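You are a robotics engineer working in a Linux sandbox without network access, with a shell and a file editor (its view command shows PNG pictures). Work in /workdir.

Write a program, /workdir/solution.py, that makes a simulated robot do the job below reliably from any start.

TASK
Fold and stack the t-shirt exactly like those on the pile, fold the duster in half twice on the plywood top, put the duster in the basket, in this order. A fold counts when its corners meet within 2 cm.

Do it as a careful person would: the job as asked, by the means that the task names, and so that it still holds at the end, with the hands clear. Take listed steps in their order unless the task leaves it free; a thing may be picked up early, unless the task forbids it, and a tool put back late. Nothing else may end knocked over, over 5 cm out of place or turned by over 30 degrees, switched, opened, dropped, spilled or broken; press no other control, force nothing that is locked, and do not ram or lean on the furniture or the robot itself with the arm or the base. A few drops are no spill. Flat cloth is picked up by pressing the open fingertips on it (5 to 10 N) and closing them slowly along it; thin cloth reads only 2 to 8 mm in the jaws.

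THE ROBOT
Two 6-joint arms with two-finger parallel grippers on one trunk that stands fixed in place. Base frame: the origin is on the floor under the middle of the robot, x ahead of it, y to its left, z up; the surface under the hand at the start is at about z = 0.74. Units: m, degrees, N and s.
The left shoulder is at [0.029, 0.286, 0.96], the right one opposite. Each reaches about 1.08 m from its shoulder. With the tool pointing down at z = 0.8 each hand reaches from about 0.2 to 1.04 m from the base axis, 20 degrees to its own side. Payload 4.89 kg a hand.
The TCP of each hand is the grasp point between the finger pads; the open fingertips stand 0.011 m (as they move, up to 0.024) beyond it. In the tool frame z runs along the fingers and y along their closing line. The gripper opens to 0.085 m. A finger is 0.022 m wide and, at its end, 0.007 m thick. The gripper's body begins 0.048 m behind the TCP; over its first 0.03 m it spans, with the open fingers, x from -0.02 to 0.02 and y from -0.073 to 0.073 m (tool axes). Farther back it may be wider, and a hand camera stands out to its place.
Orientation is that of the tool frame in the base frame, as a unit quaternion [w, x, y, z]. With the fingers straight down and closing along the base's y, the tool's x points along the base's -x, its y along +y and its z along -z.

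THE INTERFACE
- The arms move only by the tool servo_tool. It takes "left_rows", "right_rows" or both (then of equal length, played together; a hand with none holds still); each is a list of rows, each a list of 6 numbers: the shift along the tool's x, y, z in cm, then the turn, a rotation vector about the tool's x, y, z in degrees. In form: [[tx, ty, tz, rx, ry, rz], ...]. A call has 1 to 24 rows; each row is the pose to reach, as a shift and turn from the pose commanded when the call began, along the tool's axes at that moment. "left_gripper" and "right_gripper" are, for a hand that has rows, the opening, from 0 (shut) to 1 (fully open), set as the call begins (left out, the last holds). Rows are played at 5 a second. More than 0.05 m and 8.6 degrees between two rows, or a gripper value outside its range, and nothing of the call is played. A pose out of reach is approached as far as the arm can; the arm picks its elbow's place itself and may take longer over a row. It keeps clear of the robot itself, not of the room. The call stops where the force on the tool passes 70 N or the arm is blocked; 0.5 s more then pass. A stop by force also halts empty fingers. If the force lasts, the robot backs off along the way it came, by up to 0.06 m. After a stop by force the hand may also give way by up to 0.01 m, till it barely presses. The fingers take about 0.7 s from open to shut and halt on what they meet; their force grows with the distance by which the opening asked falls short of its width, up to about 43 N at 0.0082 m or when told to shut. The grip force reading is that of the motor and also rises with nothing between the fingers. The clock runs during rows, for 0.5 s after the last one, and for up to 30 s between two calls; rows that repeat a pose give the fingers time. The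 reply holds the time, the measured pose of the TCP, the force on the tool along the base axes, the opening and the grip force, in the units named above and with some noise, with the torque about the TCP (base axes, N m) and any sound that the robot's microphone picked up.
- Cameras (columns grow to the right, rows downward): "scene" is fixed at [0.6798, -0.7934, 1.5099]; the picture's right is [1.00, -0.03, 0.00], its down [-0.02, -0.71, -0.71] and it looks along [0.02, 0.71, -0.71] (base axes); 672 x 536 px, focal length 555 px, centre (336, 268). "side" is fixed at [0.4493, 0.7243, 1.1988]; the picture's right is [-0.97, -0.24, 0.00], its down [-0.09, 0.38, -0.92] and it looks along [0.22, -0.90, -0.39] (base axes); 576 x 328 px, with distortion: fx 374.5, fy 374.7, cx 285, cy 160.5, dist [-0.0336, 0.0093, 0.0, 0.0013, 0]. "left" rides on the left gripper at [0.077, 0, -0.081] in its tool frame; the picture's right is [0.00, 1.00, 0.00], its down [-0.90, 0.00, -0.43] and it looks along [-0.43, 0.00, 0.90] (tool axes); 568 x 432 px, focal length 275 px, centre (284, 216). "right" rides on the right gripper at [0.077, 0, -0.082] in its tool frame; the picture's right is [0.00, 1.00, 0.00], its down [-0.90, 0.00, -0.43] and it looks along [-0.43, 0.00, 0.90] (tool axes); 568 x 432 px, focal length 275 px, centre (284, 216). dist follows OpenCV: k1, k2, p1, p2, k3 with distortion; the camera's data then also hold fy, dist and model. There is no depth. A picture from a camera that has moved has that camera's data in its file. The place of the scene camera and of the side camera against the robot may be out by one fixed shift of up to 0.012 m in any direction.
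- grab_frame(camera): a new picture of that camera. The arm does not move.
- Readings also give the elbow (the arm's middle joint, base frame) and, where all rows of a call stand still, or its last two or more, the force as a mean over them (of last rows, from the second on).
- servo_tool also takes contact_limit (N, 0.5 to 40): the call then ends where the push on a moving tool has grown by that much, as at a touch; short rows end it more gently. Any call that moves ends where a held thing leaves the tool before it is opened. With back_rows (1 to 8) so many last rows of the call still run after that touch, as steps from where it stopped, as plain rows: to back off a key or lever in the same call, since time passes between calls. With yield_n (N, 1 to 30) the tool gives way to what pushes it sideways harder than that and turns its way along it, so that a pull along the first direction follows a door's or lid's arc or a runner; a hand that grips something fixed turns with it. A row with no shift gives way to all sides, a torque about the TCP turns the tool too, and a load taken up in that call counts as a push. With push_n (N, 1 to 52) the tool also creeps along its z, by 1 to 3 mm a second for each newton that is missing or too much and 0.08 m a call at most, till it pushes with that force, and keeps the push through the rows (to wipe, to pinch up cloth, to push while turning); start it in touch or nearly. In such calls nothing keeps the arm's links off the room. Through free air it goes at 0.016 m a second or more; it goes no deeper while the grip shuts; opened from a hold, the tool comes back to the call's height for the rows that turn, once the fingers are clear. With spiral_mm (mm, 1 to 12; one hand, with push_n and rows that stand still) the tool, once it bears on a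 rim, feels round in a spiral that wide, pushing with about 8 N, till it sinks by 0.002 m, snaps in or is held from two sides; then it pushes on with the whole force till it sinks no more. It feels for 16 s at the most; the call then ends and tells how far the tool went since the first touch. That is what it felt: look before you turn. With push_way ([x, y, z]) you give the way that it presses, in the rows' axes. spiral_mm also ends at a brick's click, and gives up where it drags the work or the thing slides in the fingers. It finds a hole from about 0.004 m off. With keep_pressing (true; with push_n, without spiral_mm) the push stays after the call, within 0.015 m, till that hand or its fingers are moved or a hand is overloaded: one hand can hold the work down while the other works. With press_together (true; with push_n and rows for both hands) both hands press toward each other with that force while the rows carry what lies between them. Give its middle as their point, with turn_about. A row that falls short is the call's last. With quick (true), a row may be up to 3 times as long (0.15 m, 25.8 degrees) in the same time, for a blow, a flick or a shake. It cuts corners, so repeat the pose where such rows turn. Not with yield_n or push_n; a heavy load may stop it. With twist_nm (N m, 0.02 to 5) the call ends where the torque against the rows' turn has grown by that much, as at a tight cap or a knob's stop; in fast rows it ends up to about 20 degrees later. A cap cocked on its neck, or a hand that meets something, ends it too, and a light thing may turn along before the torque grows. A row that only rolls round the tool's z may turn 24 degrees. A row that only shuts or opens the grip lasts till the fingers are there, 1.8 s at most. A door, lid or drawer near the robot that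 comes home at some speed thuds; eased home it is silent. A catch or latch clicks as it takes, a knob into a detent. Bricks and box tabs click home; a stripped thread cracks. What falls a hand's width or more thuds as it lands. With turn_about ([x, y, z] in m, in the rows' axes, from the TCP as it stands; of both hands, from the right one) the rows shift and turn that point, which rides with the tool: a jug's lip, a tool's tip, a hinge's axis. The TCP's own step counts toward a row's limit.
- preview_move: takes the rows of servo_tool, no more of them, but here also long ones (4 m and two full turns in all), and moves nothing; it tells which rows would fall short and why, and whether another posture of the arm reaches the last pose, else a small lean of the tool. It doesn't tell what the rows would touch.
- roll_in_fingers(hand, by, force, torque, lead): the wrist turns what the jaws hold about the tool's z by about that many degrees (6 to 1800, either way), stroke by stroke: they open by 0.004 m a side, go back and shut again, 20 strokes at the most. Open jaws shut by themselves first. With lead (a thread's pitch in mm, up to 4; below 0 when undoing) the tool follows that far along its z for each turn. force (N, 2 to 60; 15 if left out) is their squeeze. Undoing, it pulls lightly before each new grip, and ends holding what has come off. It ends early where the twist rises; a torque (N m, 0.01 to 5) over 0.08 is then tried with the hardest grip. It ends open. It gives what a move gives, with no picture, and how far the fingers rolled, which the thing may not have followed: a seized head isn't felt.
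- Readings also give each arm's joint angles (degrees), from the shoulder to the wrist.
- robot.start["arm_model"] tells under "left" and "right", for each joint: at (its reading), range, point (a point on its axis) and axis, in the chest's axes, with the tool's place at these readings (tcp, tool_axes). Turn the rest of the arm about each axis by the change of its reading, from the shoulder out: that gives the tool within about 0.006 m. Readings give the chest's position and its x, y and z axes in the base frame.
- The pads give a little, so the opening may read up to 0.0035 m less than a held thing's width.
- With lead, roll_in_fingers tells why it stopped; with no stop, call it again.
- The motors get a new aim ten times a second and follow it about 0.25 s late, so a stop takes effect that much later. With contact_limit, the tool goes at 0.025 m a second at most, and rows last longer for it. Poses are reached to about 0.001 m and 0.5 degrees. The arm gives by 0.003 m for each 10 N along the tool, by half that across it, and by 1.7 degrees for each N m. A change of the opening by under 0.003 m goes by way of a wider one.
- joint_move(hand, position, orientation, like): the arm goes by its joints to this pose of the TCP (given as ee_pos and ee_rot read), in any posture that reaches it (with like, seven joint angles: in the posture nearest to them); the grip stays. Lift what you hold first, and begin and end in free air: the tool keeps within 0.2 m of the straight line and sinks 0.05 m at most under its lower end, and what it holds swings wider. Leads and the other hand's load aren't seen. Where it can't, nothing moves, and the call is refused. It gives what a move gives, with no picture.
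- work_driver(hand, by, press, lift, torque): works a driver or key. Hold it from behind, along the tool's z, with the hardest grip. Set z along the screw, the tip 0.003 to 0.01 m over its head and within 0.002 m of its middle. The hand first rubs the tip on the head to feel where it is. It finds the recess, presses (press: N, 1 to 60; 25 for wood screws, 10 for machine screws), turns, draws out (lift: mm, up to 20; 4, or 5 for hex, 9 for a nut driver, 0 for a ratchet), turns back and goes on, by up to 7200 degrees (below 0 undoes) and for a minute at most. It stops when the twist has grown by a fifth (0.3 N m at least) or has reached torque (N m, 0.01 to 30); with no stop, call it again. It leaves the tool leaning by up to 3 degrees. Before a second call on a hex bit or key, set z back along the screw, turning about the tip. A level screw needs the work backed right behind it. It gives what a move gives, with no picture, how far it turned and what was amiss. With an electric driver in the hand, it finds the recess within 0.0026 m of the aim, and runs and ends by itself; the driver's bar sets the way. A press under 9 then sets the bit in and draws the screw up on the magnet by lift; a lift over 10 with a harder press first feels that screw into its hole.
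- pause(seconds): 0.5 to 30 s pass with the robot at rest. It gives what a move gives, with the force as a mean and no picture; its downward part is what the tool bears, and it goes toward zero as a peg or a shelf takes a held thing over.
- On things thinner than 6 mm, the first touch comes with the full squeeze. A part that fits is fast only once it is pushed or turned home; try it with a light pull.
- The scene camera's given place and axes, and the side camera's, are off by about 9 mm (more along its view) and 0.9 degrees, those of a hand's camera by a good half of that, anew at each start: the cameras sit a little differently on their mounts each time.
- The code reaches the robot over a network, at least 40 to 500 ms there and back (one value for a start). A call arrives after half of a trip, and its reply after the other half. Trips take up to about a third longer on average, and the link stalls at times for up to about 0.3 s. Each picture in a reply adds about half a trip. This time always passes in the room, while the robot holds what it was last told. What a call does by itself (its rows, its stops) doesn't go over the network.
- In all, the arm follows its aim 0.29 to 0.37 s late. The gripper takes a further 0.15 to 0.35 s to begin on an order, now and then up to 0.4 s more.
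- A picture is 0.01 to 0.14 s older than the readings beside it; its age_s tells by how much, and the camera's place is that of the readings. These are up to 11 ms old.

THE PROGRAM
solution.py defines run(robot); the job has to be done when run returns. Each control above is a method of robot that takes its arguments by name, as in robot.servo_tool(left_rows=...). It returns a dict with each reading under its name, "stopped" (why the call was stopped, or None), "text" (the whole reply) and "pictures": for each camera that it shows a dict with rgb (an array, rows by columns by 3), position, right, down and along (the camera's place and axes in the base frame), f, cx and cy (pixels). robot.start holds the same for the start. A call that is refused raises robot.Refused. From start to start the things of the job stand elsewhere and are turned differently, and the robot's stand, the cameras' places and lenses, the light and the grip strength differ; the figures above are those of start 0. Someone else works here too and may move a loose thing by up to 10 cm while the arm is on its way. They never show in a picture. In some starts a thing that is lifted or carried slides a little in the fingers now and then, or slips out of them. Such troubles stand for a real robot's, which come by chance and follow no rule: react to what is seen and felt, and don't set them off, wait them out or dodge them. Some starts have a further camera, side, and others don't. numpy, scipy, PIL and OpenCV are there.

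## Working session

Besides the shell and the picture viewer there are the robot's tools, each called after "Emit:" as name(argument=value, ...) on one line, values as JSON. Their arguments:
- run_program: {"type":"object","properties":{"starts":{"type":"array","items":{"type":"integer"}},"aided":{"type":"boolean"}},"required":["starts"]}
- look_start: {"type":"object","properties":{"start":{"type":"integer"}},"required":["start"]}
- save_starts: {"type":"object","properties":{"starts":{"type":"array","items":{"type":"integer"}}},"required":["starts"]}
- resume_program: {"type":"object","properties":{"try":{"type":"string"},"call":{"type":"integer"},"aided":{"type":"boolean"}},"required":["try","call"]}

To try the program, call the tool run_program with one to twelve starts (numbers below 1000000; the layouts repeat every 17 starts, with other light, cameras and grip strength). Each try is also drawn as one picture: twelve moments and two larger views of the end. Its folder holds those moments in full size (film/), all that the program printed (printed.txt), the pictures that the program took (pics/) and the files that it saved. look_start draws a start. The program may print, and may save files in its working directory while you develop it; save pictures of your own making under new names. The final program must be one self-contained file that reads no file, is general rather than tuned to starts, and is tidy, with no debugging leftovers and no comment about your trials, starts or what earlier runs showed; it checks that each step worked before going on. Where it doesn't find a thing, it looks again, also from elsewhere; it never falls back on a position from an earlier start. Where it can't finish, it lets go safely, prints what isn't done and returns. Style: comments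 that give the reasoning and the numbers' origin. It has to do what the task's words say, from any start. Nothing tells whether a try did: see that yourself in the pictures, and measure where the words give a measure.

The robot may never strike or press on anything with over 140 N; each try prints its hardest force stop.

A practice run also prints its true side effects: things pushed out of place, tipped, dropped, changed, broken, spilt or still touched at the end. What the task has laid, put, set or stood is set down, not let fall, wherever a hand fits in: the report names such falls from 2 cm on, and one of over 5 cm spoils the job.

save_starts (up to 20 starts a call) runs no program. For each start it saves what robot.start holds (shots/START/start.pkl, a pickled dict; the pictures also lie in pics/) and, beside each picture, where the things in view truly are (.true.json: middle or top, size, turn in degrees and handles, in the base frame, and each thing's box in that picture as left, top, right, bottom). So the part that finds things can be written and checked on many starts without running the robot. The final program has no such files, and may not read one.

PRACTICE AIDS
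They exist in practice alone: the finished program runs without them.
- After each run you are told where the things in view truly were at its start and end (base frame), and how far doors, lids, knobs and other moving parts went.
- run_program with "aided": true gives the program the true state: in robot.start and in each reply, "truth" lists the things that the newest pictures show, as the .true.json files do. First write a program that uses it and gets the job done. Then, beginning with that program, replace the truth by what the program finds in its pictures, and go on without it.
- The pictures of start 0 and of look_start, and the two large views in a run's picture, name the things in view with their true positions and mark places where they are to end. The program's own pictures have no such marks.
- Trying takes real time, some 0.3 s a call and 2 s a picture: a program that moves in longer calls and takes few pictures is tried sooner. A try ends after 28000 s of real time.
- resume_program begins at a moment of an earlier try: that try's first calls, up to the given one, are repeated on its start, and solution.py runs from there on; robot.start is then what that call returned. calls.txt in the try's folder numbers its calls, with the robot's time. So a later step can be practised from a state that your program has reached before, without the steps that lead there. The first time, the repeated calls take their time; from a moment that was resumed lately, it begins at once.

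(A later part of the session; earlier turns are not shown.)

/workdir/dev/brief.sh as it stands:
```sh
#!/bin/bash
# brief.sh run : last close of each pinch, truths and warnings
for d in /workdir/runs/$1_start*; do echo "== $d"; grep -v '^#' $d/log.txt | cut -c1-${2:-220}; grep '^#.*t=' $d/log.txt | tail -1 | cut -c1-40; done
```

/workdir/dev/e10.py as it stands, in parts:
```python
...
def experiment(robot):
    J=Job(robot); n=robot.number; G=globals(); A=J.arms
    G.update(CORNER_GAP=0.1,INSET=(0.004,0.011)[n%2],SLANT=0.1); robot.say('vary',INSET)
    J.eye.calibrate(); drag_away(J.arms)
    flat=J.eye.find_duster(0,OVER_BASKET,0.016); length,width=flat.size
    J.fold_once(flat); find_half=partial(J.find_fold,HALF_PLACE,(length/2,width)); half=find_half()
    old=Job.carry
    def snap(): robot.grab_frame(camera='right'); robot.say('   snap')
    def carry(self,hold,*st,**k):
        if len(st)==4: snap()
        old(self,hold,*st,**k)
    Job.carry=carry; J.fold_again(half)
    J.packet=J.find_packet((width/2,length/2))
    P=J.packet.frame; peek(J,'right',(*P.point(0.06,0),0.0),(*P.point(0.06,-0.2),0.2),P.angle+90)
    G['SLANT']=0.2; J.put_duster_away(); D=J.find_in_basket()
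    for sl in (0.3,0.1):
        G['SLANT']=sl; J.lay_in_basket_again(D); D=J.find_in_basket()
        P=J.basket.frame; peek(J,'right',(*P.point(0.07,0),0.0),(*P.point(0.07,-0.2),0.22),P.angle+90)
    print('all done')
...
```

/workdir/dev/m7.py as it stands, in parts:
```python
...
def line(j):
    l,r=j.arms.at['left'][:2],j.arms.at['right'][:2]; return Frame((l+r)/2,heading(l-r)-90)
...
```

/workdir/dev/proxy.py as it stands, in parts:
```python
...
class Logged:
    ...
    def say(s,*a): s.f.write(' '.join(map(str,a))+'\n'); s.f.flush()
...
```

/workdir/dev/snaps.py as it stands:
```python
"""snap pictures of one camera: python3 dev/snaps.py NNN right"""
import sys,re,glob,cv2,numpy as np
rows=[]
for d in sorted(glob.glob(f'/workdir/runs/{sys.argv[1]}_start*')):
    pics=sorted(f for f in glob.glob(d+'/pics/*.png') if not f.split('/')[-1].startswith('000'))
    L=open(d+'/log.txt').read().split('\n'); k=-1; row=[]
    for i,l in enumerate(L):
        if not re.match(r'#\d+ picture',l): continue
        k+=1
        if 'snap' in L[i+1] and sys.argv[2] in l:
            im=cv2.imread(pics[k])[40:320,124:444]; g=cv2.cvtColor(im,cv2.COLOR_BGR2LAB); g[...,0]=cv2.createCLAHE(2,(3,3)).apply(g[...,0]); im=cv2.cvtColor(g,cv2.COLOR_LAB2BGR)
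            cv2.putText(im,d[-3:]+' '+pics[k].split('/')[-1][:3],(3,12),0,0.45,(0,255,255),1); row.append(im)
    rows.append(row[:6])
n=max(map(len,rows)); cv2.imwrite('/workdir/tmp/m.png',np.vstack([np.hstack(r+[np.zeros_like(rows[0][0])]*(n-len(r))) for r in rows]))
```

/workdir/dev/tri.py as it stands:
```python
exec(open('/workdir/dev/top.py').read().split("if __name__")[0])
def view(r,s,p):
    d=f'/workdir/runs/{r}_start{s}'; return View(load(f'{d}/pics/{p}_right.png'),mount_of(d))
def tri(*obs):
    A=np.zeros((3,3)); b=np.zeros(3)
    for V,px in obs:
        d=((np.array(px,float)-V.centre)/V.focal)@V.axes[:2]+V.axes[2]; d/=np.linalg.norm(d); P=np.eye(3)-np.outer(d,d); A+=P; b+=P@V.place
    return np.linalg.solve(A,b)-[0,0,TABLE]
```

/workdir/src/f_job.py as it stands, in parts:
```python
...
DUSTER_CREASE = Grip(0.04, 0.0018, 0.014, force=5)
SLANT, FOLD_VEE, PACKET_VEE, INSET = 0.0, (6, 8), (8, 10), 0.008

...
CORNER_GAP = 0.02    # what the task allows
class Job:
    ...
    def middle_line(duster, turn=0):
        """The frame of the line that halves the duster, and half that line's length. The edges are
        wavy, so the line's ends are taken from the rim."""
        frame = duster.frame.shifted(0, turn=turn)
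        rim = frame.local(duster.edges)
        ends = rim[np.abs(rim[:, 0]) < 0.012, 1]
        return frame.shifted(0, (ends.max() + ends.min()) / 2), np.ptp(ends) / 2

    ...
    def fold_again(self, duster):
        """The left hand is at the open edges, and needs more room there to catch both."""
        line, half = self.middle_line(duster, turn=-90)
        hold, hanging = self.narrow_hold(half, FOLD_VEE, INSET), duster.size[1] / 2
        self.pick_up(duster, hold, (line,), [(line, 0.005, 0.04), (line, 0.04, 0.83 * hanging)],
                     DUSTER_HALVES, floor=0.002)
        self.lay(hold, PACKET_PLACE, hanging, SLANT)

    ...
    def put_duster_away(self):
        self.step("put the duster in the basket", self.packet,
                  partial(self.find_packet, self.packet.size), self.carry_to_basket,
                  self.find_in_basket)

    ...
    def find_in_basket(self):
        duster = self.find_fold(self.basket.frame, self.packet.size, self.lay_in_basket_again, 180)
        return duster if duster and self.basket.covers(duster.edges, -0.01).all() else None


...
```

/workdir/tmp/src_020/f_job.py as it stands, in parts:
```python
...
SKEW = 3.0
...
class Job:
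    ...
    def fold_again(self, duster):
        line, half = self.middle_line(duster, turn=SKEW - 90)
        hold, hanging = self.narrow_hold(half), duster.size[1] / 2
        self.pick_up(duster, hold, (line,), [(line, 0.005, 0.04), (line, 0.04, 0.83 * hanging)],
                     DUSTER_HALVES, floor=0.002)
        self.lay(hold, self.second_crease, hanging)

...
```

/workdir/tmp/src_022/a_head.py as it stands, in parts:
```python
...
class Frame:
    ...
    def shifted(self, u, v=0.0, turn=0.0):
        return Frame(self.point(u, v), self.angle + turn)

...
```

View /workdir/tmp/m1.png

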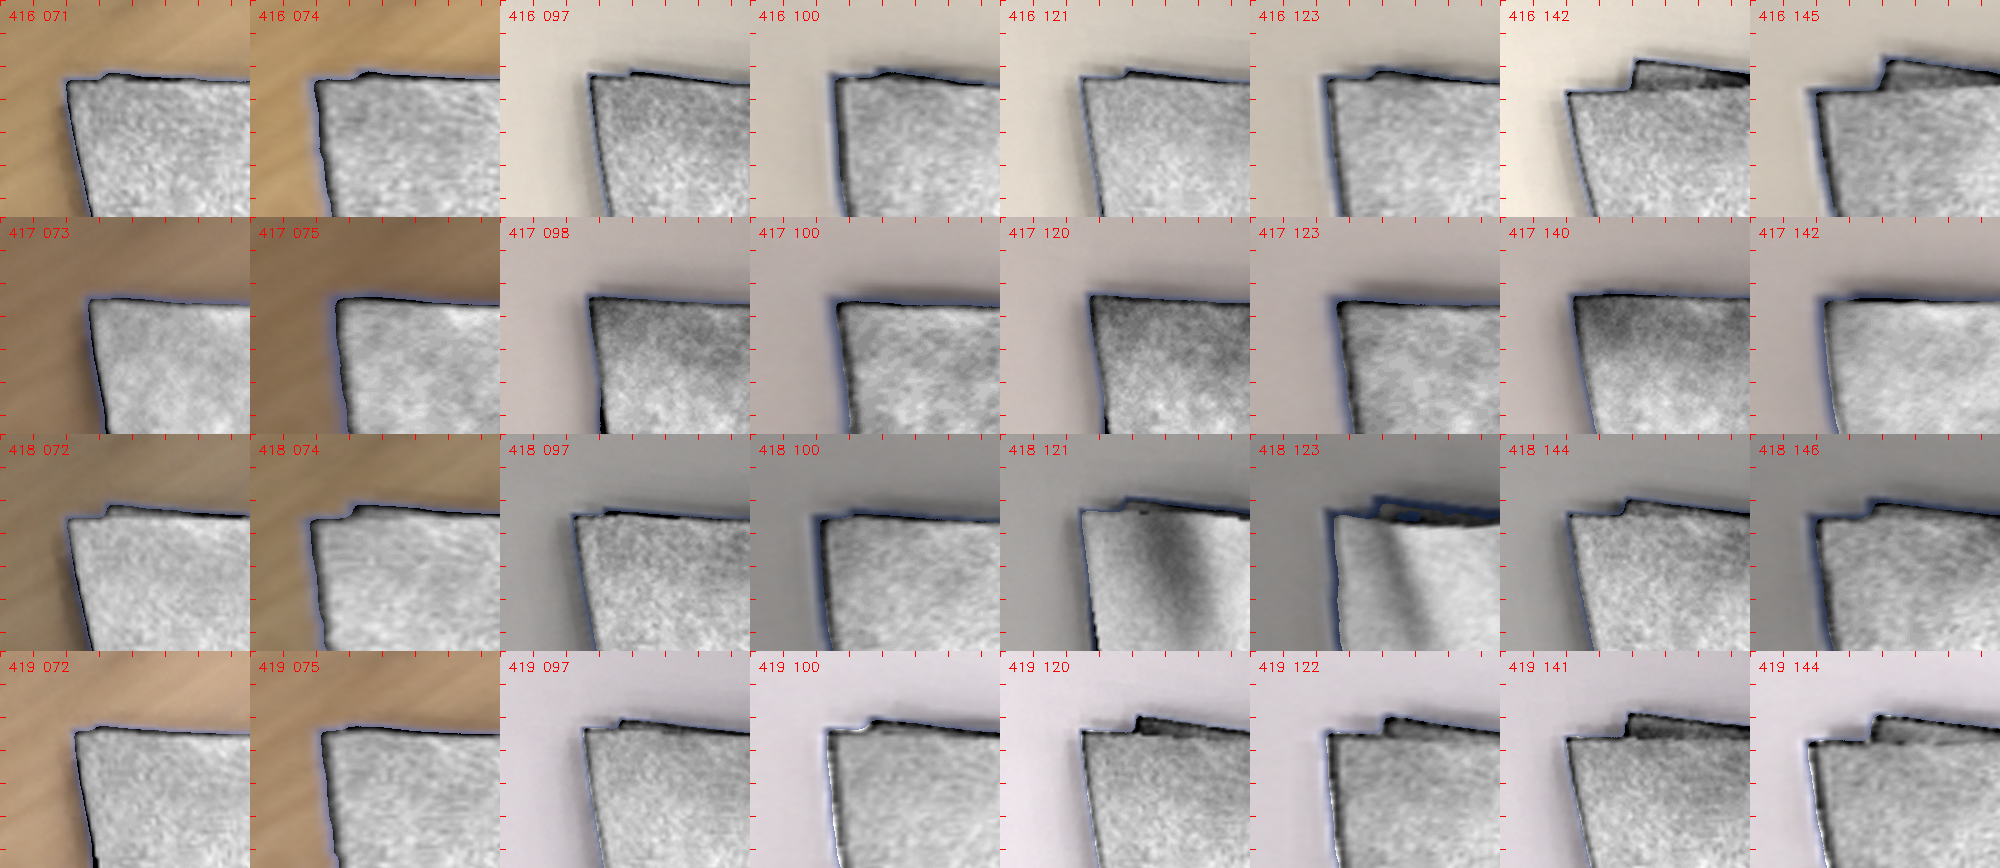

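View /workdir/tmp/m2.png

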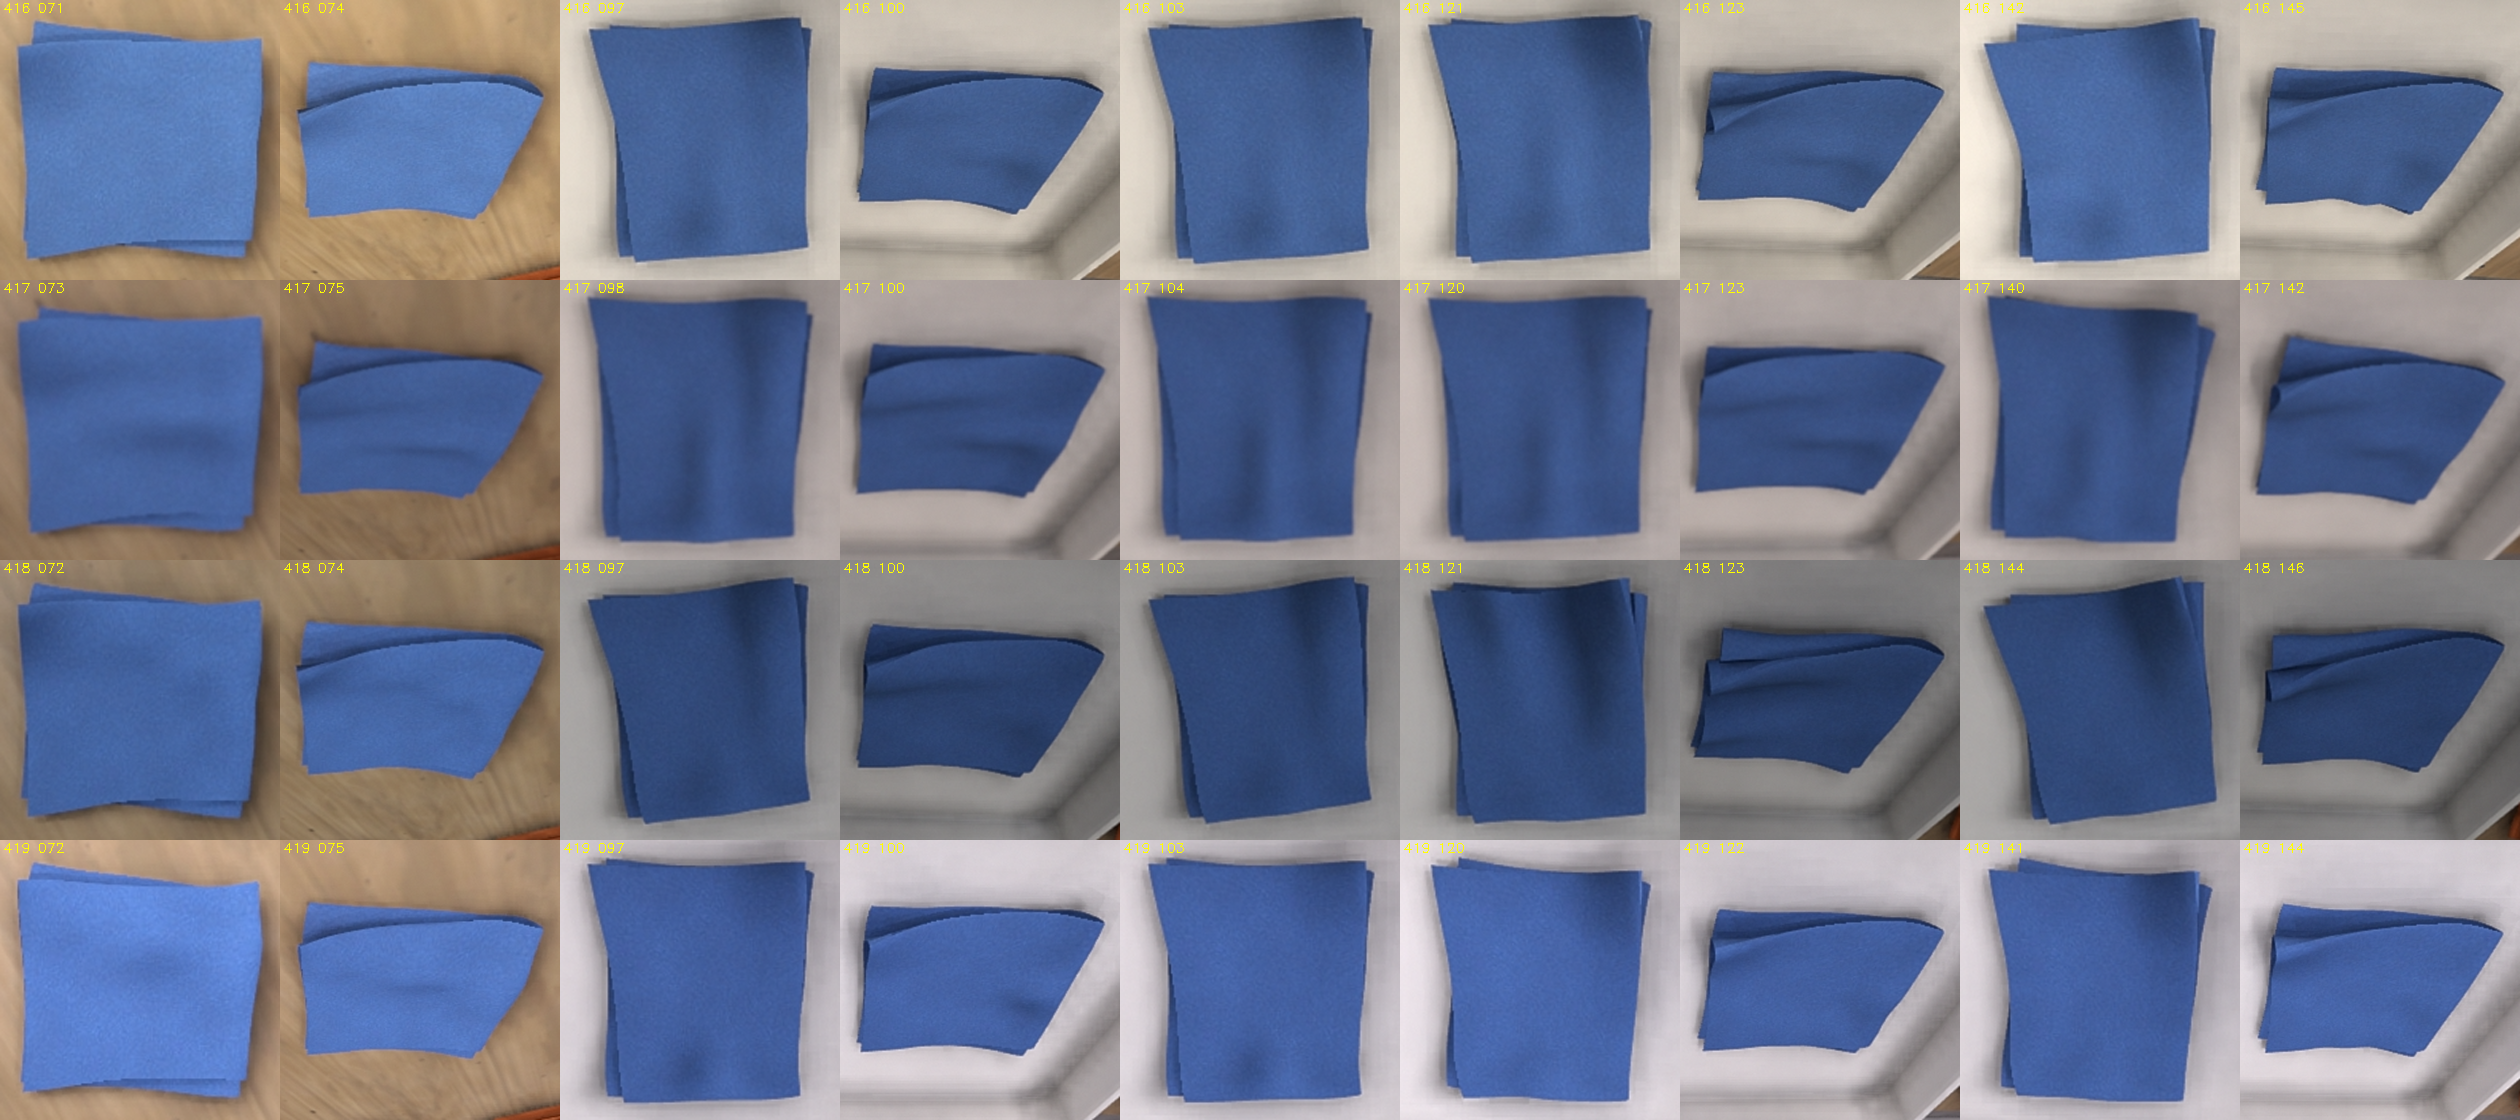

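```bash
cd /workdir; cp -r src tmp/src_026
python3 - <<'E'
import re
p='src/f_job.py'; s=open(p).read()
s=s.replace("SLANT, FOLD_VEE, PACKET_VEE, INSET = 0.0, (6, 8), (8, 10), 0.008","SLANT, FOLD_VEE, PACKET_VEE, INSET, SKEW, LONGER = 0.1, (6, 8), (8, 10), 0.008, 0, 0")
s=s.replace("line, half = self.middle_line(duster, turn=-90)\n","line, half = self.middle_line(duster, turn=SKEW - 90)\n        line = line.shifted(LONGER)\n")
open(p,'w').write(s)
e=open('dev/e10.py').read()
e=e.replace("G.update(CORNER_GAP=0.1,INSET=(0.004,0.011)[n%2],SLANT=0.1); robot.say('vary',INSET)","G.update(CORNER_GAP=0.1,SKEW=(1.5,3,4.5,6)[n%4],LONGER=(0.002,0.003,0.004,0.004)[n%4],SLANT=0.1); robot.say('vary',SKEW)")
e=e.replace("G['SLANT']=0.2; J.put_duster_away(); D=J.find_in_basket()\n    for sl in (0.3,0.1):","J.put_duster_away(); D=J.find_in_basket()\n    for sl in (0.1,):")
open('dev/e11.py','w').write(e)
E
dev/build.sh dev/proxy.py dev/peek.py dev/watch.py dev/e11.py; python3 dev/m8.py 8 | tail -15
```

```text
built
      1 arms: 0.024 w1-upper [-7,
      1 arms: 0.024 w1-upper [60,
all done
time 184 calls 71
```

Emit:
run_program(starts=[420,421,422,423])

```text
start 420: the program ran to its end; ended at 226 s after 96 calls; force stops 0; side effects: none; picture: runs/027_start420/film.png
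truly, at the start (base frame, m): orange t-shirt middle [0.593, -0.445, 0.742]; duster middle [0.843, 0.067, 0.745]; plywood top top [0.63, -0.675, 0.74], turned -90.0 degrees; wash basket top [0.844, 0.065, 0.744], turned -97.0 degrees; folded orange t-shirt middle [0.433, 0.091, 0.769], turned -89.0 degrees; folded orange t-shirt middle [0.451, 0.096, 0.749], turned -91.0 degrees
truly, at the end (base frame, m): orange t-shirt middle [0.536, -0.805, 0.746]; duster middle [0.834, 0.062, 0.749]; plywood top top [0.63, -0.675, 0.74], turned -90.0 degrees; wash basket top [0.848, 0.068, 0.744], turned -95.0 degrees; light switch rocker middle [1.034, 0.0, 1.193], turned to 7.0 degrees (shut -7.0, open 7.0); basket middle [0.848, 0.068, 0.767], turned -95.0 degrees; folded orange t-shirt middle [0.433, 0.091, 0.769], turned -89.0 degrees; folded orange t-shirt middle [0.451, 0.096, 0.749], turned -91.0 degrees
truly, parts that move: light switch rocker turns from -7 (shut) to 7 (open) degrees: 7 at the start, 7 to 7 on the way, 7 at the end
all done

start 421: the program ran to its end; ended at 218 s after 96 calls; force stops 0; side effects: none; picture: runs/027_start421/film.png
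truly, at the start (base frame, m): orange t-shirt middle [0.593, -0.445, 0.742]; duster middle [0.804, 0.083, 0.745]; plywood top top [0.63, -0.675, 0.74], turned -90.0 degrees; wash basket top [0.805, 0.082, 0.744], turned -89.0 degrees; folded orange t-shirt middle [0.433, 0.091, 0.769], turned -89.0 degrees; folded orange t-shirt middle [0.451, 0.096, 0.749], turned -91.0 degrees; basket middle [0.805, 0.082, 0.767], turned -89.0 degrees
truly, at the end (base frame, m): orange t-shirt middle [0.538, -0.807, 0.746]; duster middle [0.798, 0.076, 0.749]; plywood top top [0.63, -0.675, 0.74], turned -90.0 degrees; wash basket top [0.812, 0.082, 0.744], turned -89.0 degrees; light switch rocker middle [1.034, 0.0, 1.193], turned to 7.0 degrees (shut -7.0, open 7.0); basket middle [0.812, 0.082, 0.767], turned -89.0 degrees; folded orange t-shirt middle [0.433, 0.091, 0.769], turned -89.0 degrees; folded orange t-shirt middle [0.451, 0.096, 0.749], turned -91.0 degrees
truly, parts that move: green flat box left side turns from 90 (shut) to 0 (open) degrees: 0 at the start, 0 to 0 on the way, 0 at the end; green flat box left back ear turns from 90 (shut) to 0 (open) degrees: 0 at the start, 0 to 0 on the way, 0 at the end; green flat box left lid wing turns from 90 (shut) to 0 (open) degrees: 0 at the start, 0 to 0 on the way, 0 at the end; green flat box back wall turns from 90 (shut) to 0 (open) degrees: -0 at the start, -0 to -0 on the way, -0 at the end; green flat box lid turns from 90 (shut) to 0 (open) degrees: 0 at the start, 0 to 0 on the way, 0 at the end; green flat box lid flap turns from 90 (shut) to 0 (open) degrees: 0 at the start, 0 to 0 on the way, 0 at the end; light switch rocker turns from -7 (shut) to 7 (open) degrees: 7 at the start, 7 to 7 on the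 way, 7 at the end
all done

start 422: the program ran to its end; ended at 236 s after 99 calls; force stops 0; side effects: none; picture: runs/027_start422/film.png
truly, at the start (base frame, m): orange t-shirt middle [0.596, -0.475, 0.742]; duster middle [0.817, 0.083, 0.745]; plywood top top [0.63, -0.675, 0.74], turned -90.0 degrees; wash basket top [0.818, 0.081, 0.744], turned -91.0 degrees; folded orange t-shirt middle [0.433, 0.091, 0.769], turned -89.0 degrees; basket middle [0.818, 0.081, 0.767], turned -91.0 degrees; folded orange t-shirt middle [0.451, 0.096, 0.749], turned -91.0 degrees
truly, at the end (base frame, m): orange t-shirt middle [0.539, -0.832, 0.746]; duster middle [0.807, 0.075, 0.751]; plywood top top [0.63, -0.675, 0.74], turned -90.0 degrees; wash basket top [0.823, 0.085, 0.744], turned -90.0 degrees; light switch rocker middle [1.034, 0.0, 1.193], turned to 7.0 degrees (shut -7.0, open 7.0); basket middle [0.823, 0.085, 0.767], turned -90.0 degrees; folded orange t-shirt middle [0.433, 0.091, 0.769], turned -89.0 degrees; folded orange t-shirt middle [0.451, 0.096, 0.749], turned -91.0 degrees
truly, parts that move: light switch rocker turns from -7 (shut) to 7 (open) degrees: 7 at the start, 7 to 7 on the way, 7 at the end
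all done

start 423: the program ran to its end; ended at 227 s after 97 calls; force stops 0; side effects: none; picture: runs/027_start423/film.png
truly, at the start (base frame, m): orange t-shirt middle [0.597, -0.475, 0.742]; duster middle [0.784, 0.098, 0.745]; plywood top top [0.63, -0.675, 0.74], turned -90.0 degrees; wash basket top [0.785, 0.097, 0.744], turned -90.0 degrees; basket middle [0.785, 0.097, 0.767], turned -90.0 degrees; folded orange t-shirt middle [0.434, 0.091, 0.769], turned -89.0 degrees; folded orange t-shirt middle [0.451, 0.096, 0.749], turned -91.0 degrees
truly, at the end (base frame, m): orange t-shirt middle [0.545, -0.833, 0.747]; duster middle [0.783, 0.085, 0.754]; plywood top top [0.63, -0.675, 0.74], turned -90.0 degrees; wash basket top [0.795, 0.096, 0.744], turned -91.0 degrees; light switch rocker middle [1.034, 0.0, 1.193], turned to 7.0 degrees (shut -7.0, open 7.0); basket middle [0.795, 0.096, 0.767], turned -91.0 degrees; folded orange t-shirt middle [0.434, 0.091, 0.769], turned -89.0 degrees; folded orange t-shirt middle [0.451, 0.096, 0.749], turned -91.0 degrees
truly, parts that move: green flat box left front ear turns from 90 (shut) to 0 (open) degrees: -0 at the start, -0 to -0 on the way, -0 at the end; green flat box back wall turns from 90 (shut) to 0 (open) degrees: -0 at the start, -0 to -0 on the way, -0 at the end; green flat box front wall turns from 90 (shut) to 0 (open) degrees: -0 at the start, -0 to -0 on the way, -0 at the end; green flat box lid turns from 90 (shut) to 0 (open) degrees: 0 at the start, 0 to 0 on the way, 0 at the end; green flat box inner wall turns from 90 (shut) to 0 (open) degrees: 0 at the start, 0 to 0 on the way, 0 at the end; light switch rocker turns from -7 (shut) to 7 (open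) degrees: 7 at the start, 7 to 7 on the way, 7 at the end
all done
```

```bash
cd /workdir; dev/brief.sh 027 150; python3 dev/corner.py 027 && cp tmp/m.png tmp/m1.png; python3 dev/pk.py 027 && cp tmp/m.png tmp/m2.png
```

```text
== /workdir/runs/027_start420
vary 1.5
   calibrate: ([3.2, 3.7, 3.7, -1.9, 3.9, 0.1], 0.153)
   pinch: [0.0851, 0.0038]
   find_duster: [0.847, 0.062] -7.8 size [0.248, 0.284] worst [0.003, 0.007, 0.009] gap 0.008
   has_moved: False
   pinch: [0.003, 0.0024]
   find_duster: [0.587, -0.319] 59.4 size [0.124, 0.284] worst [0.003, 0.005, 0.006] gap 0.002
   has_moved: False
   pinch: [0.0072, 0.0046]
   snap
   find_duster: [0.581, -0.296] -29.9 size [0.142, 0.124] worst [0.002, 0.005, 0.007] gap 0.004
   find: [0.842, 0.06] -6.0 size [0.29, 0.33] worst [0.003, 0.008, 0.039]
   has_moved: False
   pinch: [0.0069, 0.0043]
   has_gone: False
   snap
   find_duster: [0.829, 0.063] -5.7 size [0.142, 0.124] worst [0.002, 0.004, 0.006] gap 0.009
   find_duster: [0.83, 0.063] -5.6 size [0.142, 0.124] worst [0.002, 0.004, 0.006] gap 0.010
   has_moved: False
   pinch: [0.0059, 0.0042]
   snap
   find_duster: [0.832, 0.061] -5.4 size [0.142, 0.124] worst [0.002, 0.004, 0.007] gap 0.012
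   PRINT all done
#96 [814s t=225.8] experiment/peek/go | 
== /workdir/runs/027_start421
vary 3
   calibrate: ([-0.1, -1.1, 0.5, 0.2, -7.1, -4.5], 0.151)
   pinch: [0.0851, 0.004]
   find_duster: [0.808, 0.082] 0.2 size [0.249, 0.283] worst [0.002, 0.007, 0.008] gap 0.007
   has_moved: False
   pinch: [0.0027, 0.003]
   find_duster: [0.588, -0.322] 59.5 size [0.124, 0.283] worst [0.002, 0.005, 0.007] gap 0.001
   has_moved: False
   pinch: [0.0079, 0.0043]
   snap
   find_duster: [0.581, -0.296] -32.4 size [0.141, 0.124] worst [0.002, 0.003, 0.006] gap 0.009
   find: [0.807, 0.079] 0.7 size [0.29, 0.33] worst [0.003, 0.006, 0.04]
   has_moved: False
   pinch: [0.0061, 0.0046]
   has_gone: False
   snap
   find_duster: [0.796, 0.079] 1.4 size [0.141, 0.124] worst [0.002, 0.004, 0.005] gap 0.009
   find_duster: [0.795, 0.079] 0.6 size [0.141, 0.124] worst [0.002, 0.003, 0.005] gap 0.007
   has_moved: False
   pinch: [0.0057, 0.0043]
   snap
   find_duster: [0.796, 0.076] -0.7 size [0.141, 0.124] worst [0.003, 0.004, 0.006] gap 0.010
   PRINT all done
#96 [802s t=218.0] experiment/peek/go | 
== /workdir/runs/027_start422
vary 4.5
   calibrate: ([-0.9, 1.8, 9.4, 2.0, 3.5, 2.9], 0.156)
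   pinch: [0.085, 0.0037]
   find_duster: [0.821, 0.08] -2.2 size [0.248, 0.283] worst [0.003, 0.008, 0.01] gap 0.009
   has_moved: False
   pinch: [0.0025, 0.0032]
   find_duster: [0.585, -0.316] 60.8 size [0.124, 0.283] worst [0.002, 0.005, 0.006] gap 0.002
   has_moved: False
   pinch: [0.0058, 0.0038]
   snap
   find_duster: [0.578, -0.301] -32.8 size [0.141, 0.124] worst [0.003, 0.008, 0.01] gap 0.017
   find: [0.818, 0.077] -0.9 size [0.29, 0.33] worst [0.003, 0.006, 0.03]
   has_moved: False
   pinch: [0.004, 0.0042]
   has_gone: False
   snap
   find_duster: [0.807, 0.078] 2.5 size [0.141, 0.124] worst [0.005, 0.011, 0.015] gap 0.026
   find_duster: [0.807, 0.078] 2.5 size [0.141, 0.124] worst [0.005, 0.011, 0.015] gap 0.025
   has_moved: False
   pinch: [0.0037, 0.0035]
   snap
   find_duster: [0.81, 0.071] -1.4 size [0.141, 0.124] worst [0.005, 0.011, 0.015] gap 0.039
   PRINT all done
#99 [901s t=236.3] experiment/peek/go | 
== /workdir/runs/027_start423
vary 6
   calibrate: ([-2.4, 2.1, -3.6, 2.3, -3.8, -20.9], 0.152)
   pinch: [0.0852, 0.0037]
   find_duster: [0.79, 0.097] -2.2 size [0.248, 0.283] worst [0.003, 0.008, 0.009] gap 0.009
   has_moved: False
   pinch: [0.0023, 0.0032]
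   find_duster: [0.591, -0.318] 57.6 size [0.124, 0.283] worst [0.002, 0.006, 0.009] gap 0.001
   has_moved: False
   pinch: [0.0055, 0.0052]
   snap
   find_duster: [0.573, -0.296] -32.7 size [0.142, 0.124] worst [0.005, 0.019, 0.029] gap 0.037
   find: [0.79, 0.092] -1.4 size [0.29, 0.33] worst [0.002, 0.009, 0.04]
   has_moved: False
   pinch: [0.0032, 0.0043]
   has_gone: False
   snap
   find_duster: [0.78, 0.077] -14.3 size [0.142, 0.124] worst [0.009, 0.022, 0.035] gap 0.054
   find_duster: [0.779, 0.077] -14.2 size [0.142, 0.124] worst [0.009, 0.023, 0.035] gap 0.052
   has_moved: False
   pinch: [0.0025, 0.004]
   snap
   find_duster: [0.774, 0.097] 6.3 size [0.142, 0.124] worst [0.007, 0.025, 0.04] gap 0.041
   PRINT all done
#97 [845s t=227.3] experiment/peek/go | 
```

View /workdir/tmp/m2.png

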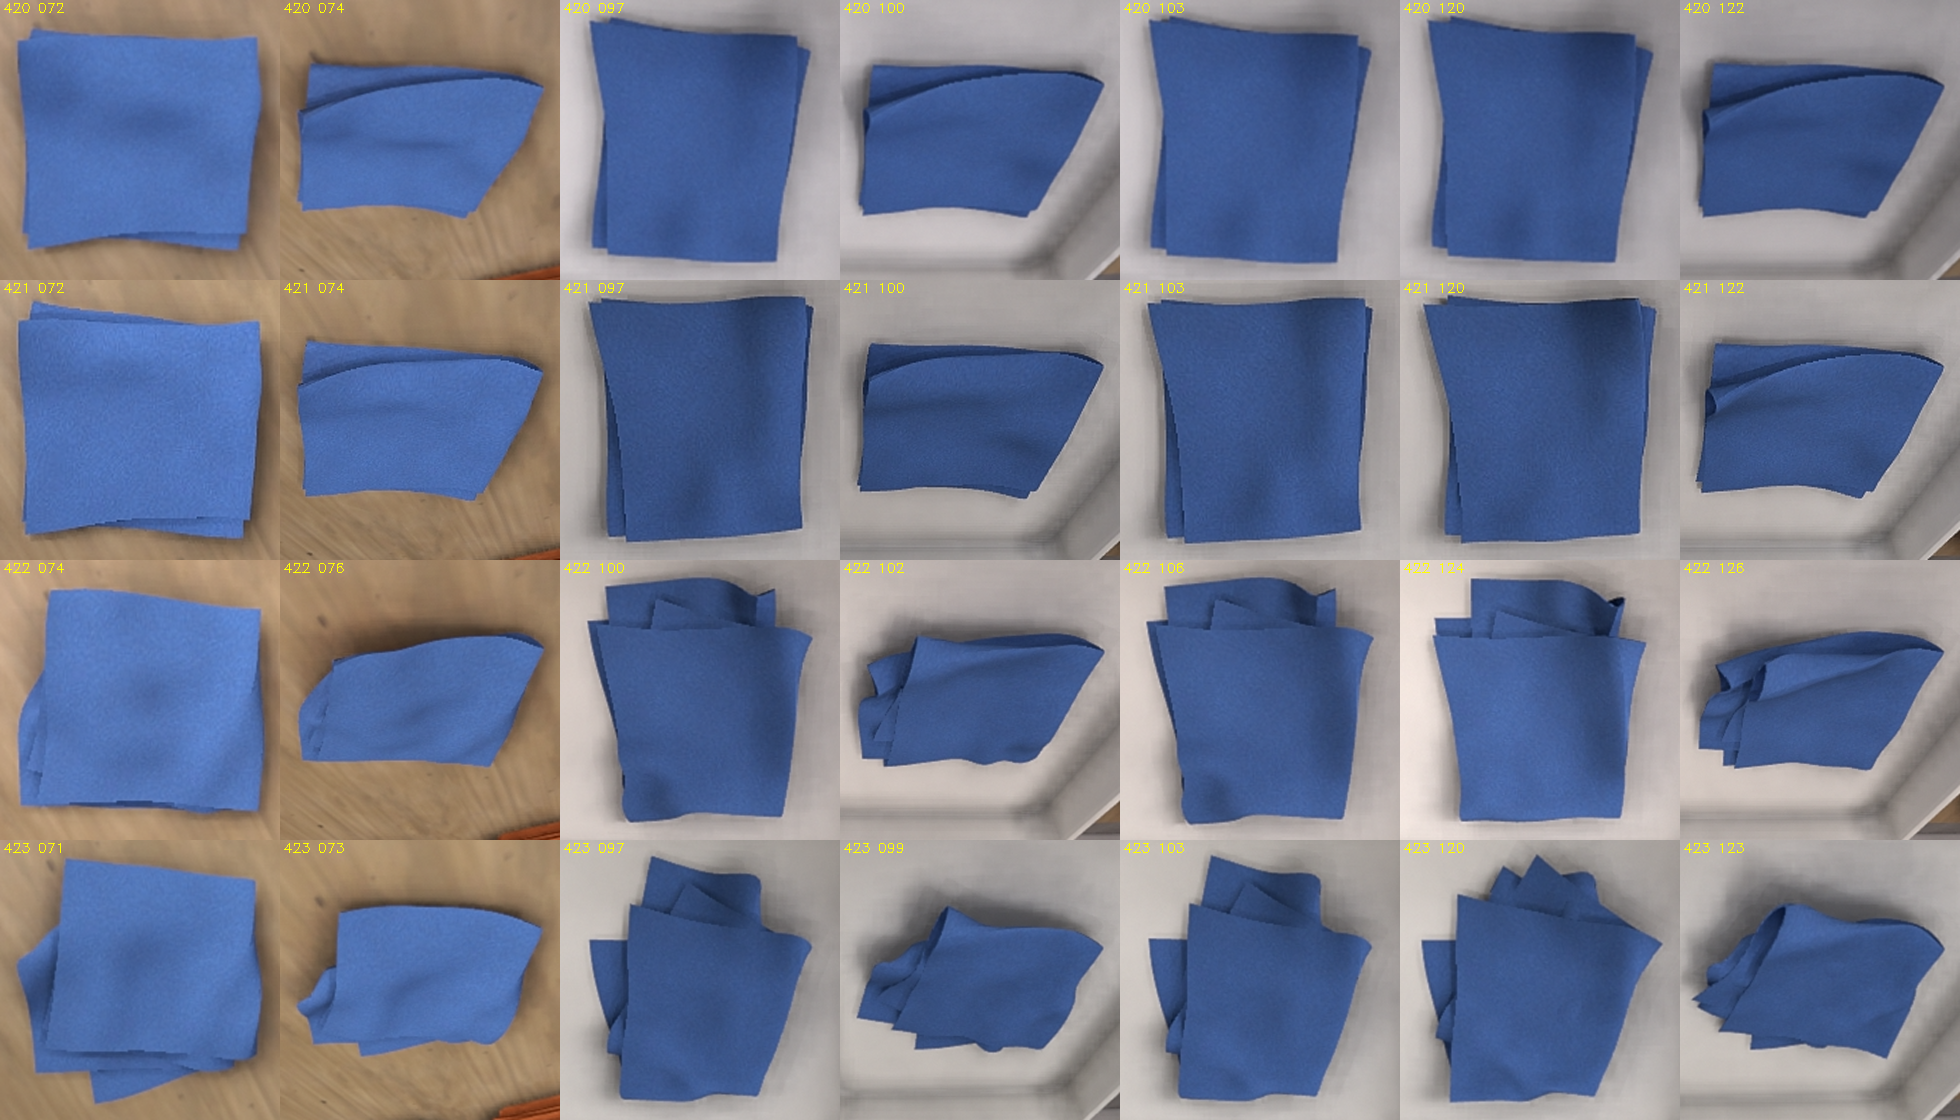

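```bash
cd /workdir; python3 dev/snaps.py 027 right; for s in 420 421 422 423; do echo == $s; grep -A14 -m1 'fold_again/pick_up/go' runs/027_start$s/log.txt | cut -c1-230; done; grep -h -B1 -A3 'pinch:' runs/02[3-6]*/log.txt | grep -c .
```

```text
== 420
#39 [395s t=101.7] fold_again/pick_up/go | l [0.609, -0.284, 0.854] F[0.1, -0.5, 0.0] o0.0853 | r [0.565, -0.364, 0.852] F[-0.2, -0.5, 0.6] o0.0851
#40 picture right
   has_moved: False
#41 [399s t=103.8] new/pinch/go | l [0.609, -0.281, 0.776] F[-0.2, -0.6, 0.7] o0.0506 | r [0.563, -0.367, 0.776] F[-0.6, -0.4, -0.5] o0.0498
#42 [404s t=105.5] pick_up/new/pinch push | l [0.61, -0.284, 0.764] F[0.5, 0.9, 8.1] o0.0507 | r [0.565, -0.364, 0.763] F[-0.5, -0.7, 3.8] o0.0498
#43 [407s t=106.7] pick_up/new/pinch push | l [0.61, -0.284, 0.764] F[0.0, 1.8, 6.8] o0.0507 | r [0.565, -0.364, 0.763] F[-2.1, -0.3, 7.5] o0.0504
#44 [415s t=108.6] new/pinch/slide_fingers push | l [0.61, -0.284, 0.766] F[0.9, -0.8, 7.2] o0.0247 | r [0.566, -0.364, 0.766] F[1.7, -0.3, 8.0] o0.0235
#45 [454s t=114.5] new/pinch/slide_fingers shut | l [0.61, -0.284, 0.767] F[1.0, 0.0, 6.5] o0.0072 | r [0.564, -0.364, 0.766] F[0.4, -0.3, 2.2] o0.0046
   pinch: [0.0072, 0.0046]
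#46 [468s t=116.3] carry/carry/go | l [0.641, -0.303, 0.879] F[1.4, -0.1, -0.9] o0.0069 | r [0.601, -0.382, 0.882] F[0.4, -0.7, -0.1] o0.0032
#47 [492s t=119.2] carry/carry/go | l [0.77, -0.33, 0.914] F[-0.4, -0.4, 0.1] o0.0069 | r [0.731, -0.413, 0.92] F[0.9, 0.3, 0.0] o0.0032
#48 picture right
   snap
#49 [532s t=123.4] carry/carry/go | l [0.543, -0.231, 0.772] F[-0.2, 0.4, 0.9] o0.0069 | r [0.499, -0.309, 0.776] F[1.5, -0.4, 2.5] o0.0037
#50 [543s t=125.3] lay/let_go/go | l [0.543, -0.231, 0.772] F[-0.3, 0.6, 0.0] o0.0278 | r [0.498, -0.309, 0.775] F[0.5, -0.1, 0.1] o0.0284
== 421
#39 [395s t=99.0] fold_again/pick_up/go | l [0.612, -0.284, 0.852] F[0.1, -1.1, 0.1] o0.0853 | r [0.566, -0.369, 0.851] F[0.7, -0.3, -0.6] o0.0854
#40 picture right
   has_moved: False
#41 [400s t=100.9] new/pinch/go | l [0.612, -0.284, 0.775] F[-0.2, 0.1, -0.9] o0.0502 | r [0.566, -0.37, 0.775] F[0.7, 0.2, 0.1] o0.0502
#42 [406s t=102.5] pick_up/new/pinch push | l [0.611, -0.286, 0.764] F[0.0, 1.9, 8.0] o0.051 | r [0.567, -0.368, 0.763] F[-0.2, 0.3, 4.1] o0.0502
#43 [409s t=103.6] pick_up/new/pinch push | l [0.61, -0.285, 0.764] F[0.6, 0.2, 7.0] o0.0502 | r [0.567, -0.369, 0.763] F[-1.5, 0.0, 6.1] o0.0508
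#44 [419s t=106.0] new/pinch/slide_fingers push | l [0.61, -0.285, 0.767] F[-1.5, -0.5, 6.7] o0.0228 | r [0.568, -0.369, 0.766] F[1.1, -0.6, 6.5] o0.0252
#45 [451s t=111.9] new/pinch/slide_fingers shut | l [0.611, -0.285, 0.768] F[0.1, 0.2, 7.7] o0.0079 | r [0.567, -0.369, 0.767] F[-0.8, 0.1, 5.0] o0.0043
   pinch: [0.0079, 0.0043]
#46 [465s t=113.7] carry/carry/go | l [0.649, -0.298, 0.878] F[-0.3, 0.0, -0.4] o0.0073 | r [0.602, -0.387, 0.882] F[0.8, 0.2, -0.1] o0.0036
#47 [489s t=116.7] carry/carry/go | l [0.769, -0.326, 0.913] F[-0.2, 0.7, 0.5] o0.0073 | r [0.728, -0.414, 0.92] F[0.7, 0.4, 0.1] o0.0036
#48 picture right
   snap
#49 [526s t=120.8] carry/carry/go | l [0.544, -0.228, 0.772] F[0.5, -1.2, 0.4] o0.0073 | r [0.498, -0.309, 0.775] F[0.3, -0.2, 1.3] o0.0036
#50 [533s t=122.8] lay/let_go/go | l [0.543, -0.228, 0.773] F[0.0, 0.4, 0.0] o0.0281 | r [0.498, -0.309, 0.775] F[-0.3, -0.1, 0.2] o0.0278
== 422
#40 [421s t=107.3] fold_again/pick_up/go | l [0.605, -0.281, 0.853] F[-0.8, 0.6, -0.3] o0.0845 | r [0.566, -0.368, 0.85] F[-0.9, -0.4, -0.2] o0.0849
#41 picture right
   has_moved: False
#42 [425s t=109.5] new/pinch/go | l [0.606, -0.282, 0.776] F[0.1, -0.8, -0.7] o0.0502 | r [0.567, -0.367, 0.774] F[0.1, 0.1, -0.4] o0.0498
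#43 [430s t=111.1] pick_up/new/pinch push | l [0.606, -0.282, 0.764] F[0.4, 1.4, 8.6] o0.0504 | r [0.567, -0.367, 0.763] F[-0.7, 0.7, 4.1] o0.0506
#44 [434s t=112.4] pick_up/new/pinch push | l [0.606, -0.282, 0.764] F[1.0, 0.0, 6.7] o0.0504 | r [0.567, -0.367, 0.763] F[-0.5, 0.1, 6.1] o0.0506
#45 [447s t=115.0] new/pinch/slide_fingers push | l [0.605, -0.282, 0.767] F[-0.5, -0.2, 7.3] o0.0247 | r [0.568, -0.367, 0.766] F[1.6, 0.6, 7.5] o0.0225
#46 [481s t=121.1] new/pinch/slide_fingers shut | l [0.606, -0.282, 0.768] F[0.5, -3.7, 8.1] o0.0058 | r [0.567, -0.368, 0.768] F[2.3, 1.3, 8.2] o0.0038
   pinch: [0.0058, 0.0038]
#47 [494s t=122.9] carry/carry/go | l [0.643, -0.294, 0.878] F[-0.8, -0.9, -0.1] o0.0027 | r [0.603, -0.384, 0.882] F[0.1, 1.2, -0.2] o0.0031
#48 [521s t=125.9] carry/carry/go | l [0.768, -0.326, 0.912] F[-0.1, -0.4, 0.0] o0.0027 | r [0.729, -0.414, 0.919] F[-0.4, -0.5, 0.0] o0.0031
#49 picture right
   snap
#50 [566s t=130.3] carry/carry/go | l [0.544, -0.228, 0.773] F[1.1, -0.4, 3.7] o0.0027 | r [0.498, -0.309, 0.775] F[0.9, -0.3, 0.9] o0.0037
#51 [576s t=132.4] lay/let_go/go | l [0.544, -0.228, 0.772] F[-0.3, -0.3, 0.1] o0.028 | r [0.498, -0.309, 0.775] F[0.0, 0.7, -0.3] o0.0283
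== 423
#39 [389s t=101.4] fold_again/pick_up/go | l [0.612, -0.285, 0.852] F[-0.1, -0.3, 0.4] o0.0847 | r [0.57, -0.372, 0.852] F[-0.7, -0.3, 0.3] o0.0853
#40 picture right
   has_moved: False
#41 [394s t=103.3] new/pinch/go | l [0.614, -0.285, 0.775] F[-0.7, 0.5, -0.1] o0.0498 | r [0.568, -0.372, 0.775] F[-0.2, -0.7, -0.4] o0.05
#42 [399s t=104.8] pick_up/new/pinch push | l [0.613, -0.284, 0.764] F[0.4, 3.1, 7.8] o0.0507 | r [0.569, -0.37, 0.763] F[0.0, -0.6, 4.3] o0.05
#43 [404s t=105.9] pick_up/new/pinch push | l [0.613, -0.284, 0.764] F[-0.8, 1.7, 7.3] o0.05 | r [0.57, -0.37, 0.763] F[-1.1, 0.3, 7.6] o0.0509
#44 [411s t=107.8] new/pinch/slide_fingers push | l [0.612, -0.284, 0.767] F[-2.8, -1.2, 8.6] o0.0235 | r [0.571, -0.37, 0.766] F[1.6, -0.4, 5.5] o0.0224
#45 [448s t=113.8] new/pinch/slide_fingers shut | l [0.613, -0.284, 0.767] F[-0.4, 1.6, 6.9] o0.0055 | r [0.57, -0.37, 0.766] F[2.1, -0.2, 7.1] o0.0052
   pinch: [0.0055, 0.0052]
#46 [461s t=115.5] carry/carry/go | l [0.652, -0.297, 0.879] F[-0.4, -0.6, -0.7] o0.003 | r [0.606, -0.387, 0.88] F[-2.1, 0.9, -0.4] o0.0052
#47 [483s t=118.4] carry/carry/go | l [0.77, -0.325, 0.914] F[-0.1, 0.3, 0.2] o0.0029 | r [0.728, -0.415, 0.919] F[0.6, 1.2, 0.0] o0.0052
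#48 picture right
   snap
#49 [521s t=122.5] carry/carry/go | l [0.545, -0.228, 0.776] F[-0.2, -1.0, 3.2] o0.0029 | r [0.497, -0.309, 0.774] F[0.2, -0.9, 0.7] o0.0052
#50 [529s t=124.2] lay/let_go/go | l [0.544, -0.228, 0.773] F[-0.6, -0.2, -0.5] o0.0281 | r [0.497, -0.309, 0.774] F[-0.1, 1.5, -0.4] o0.0278
479
```

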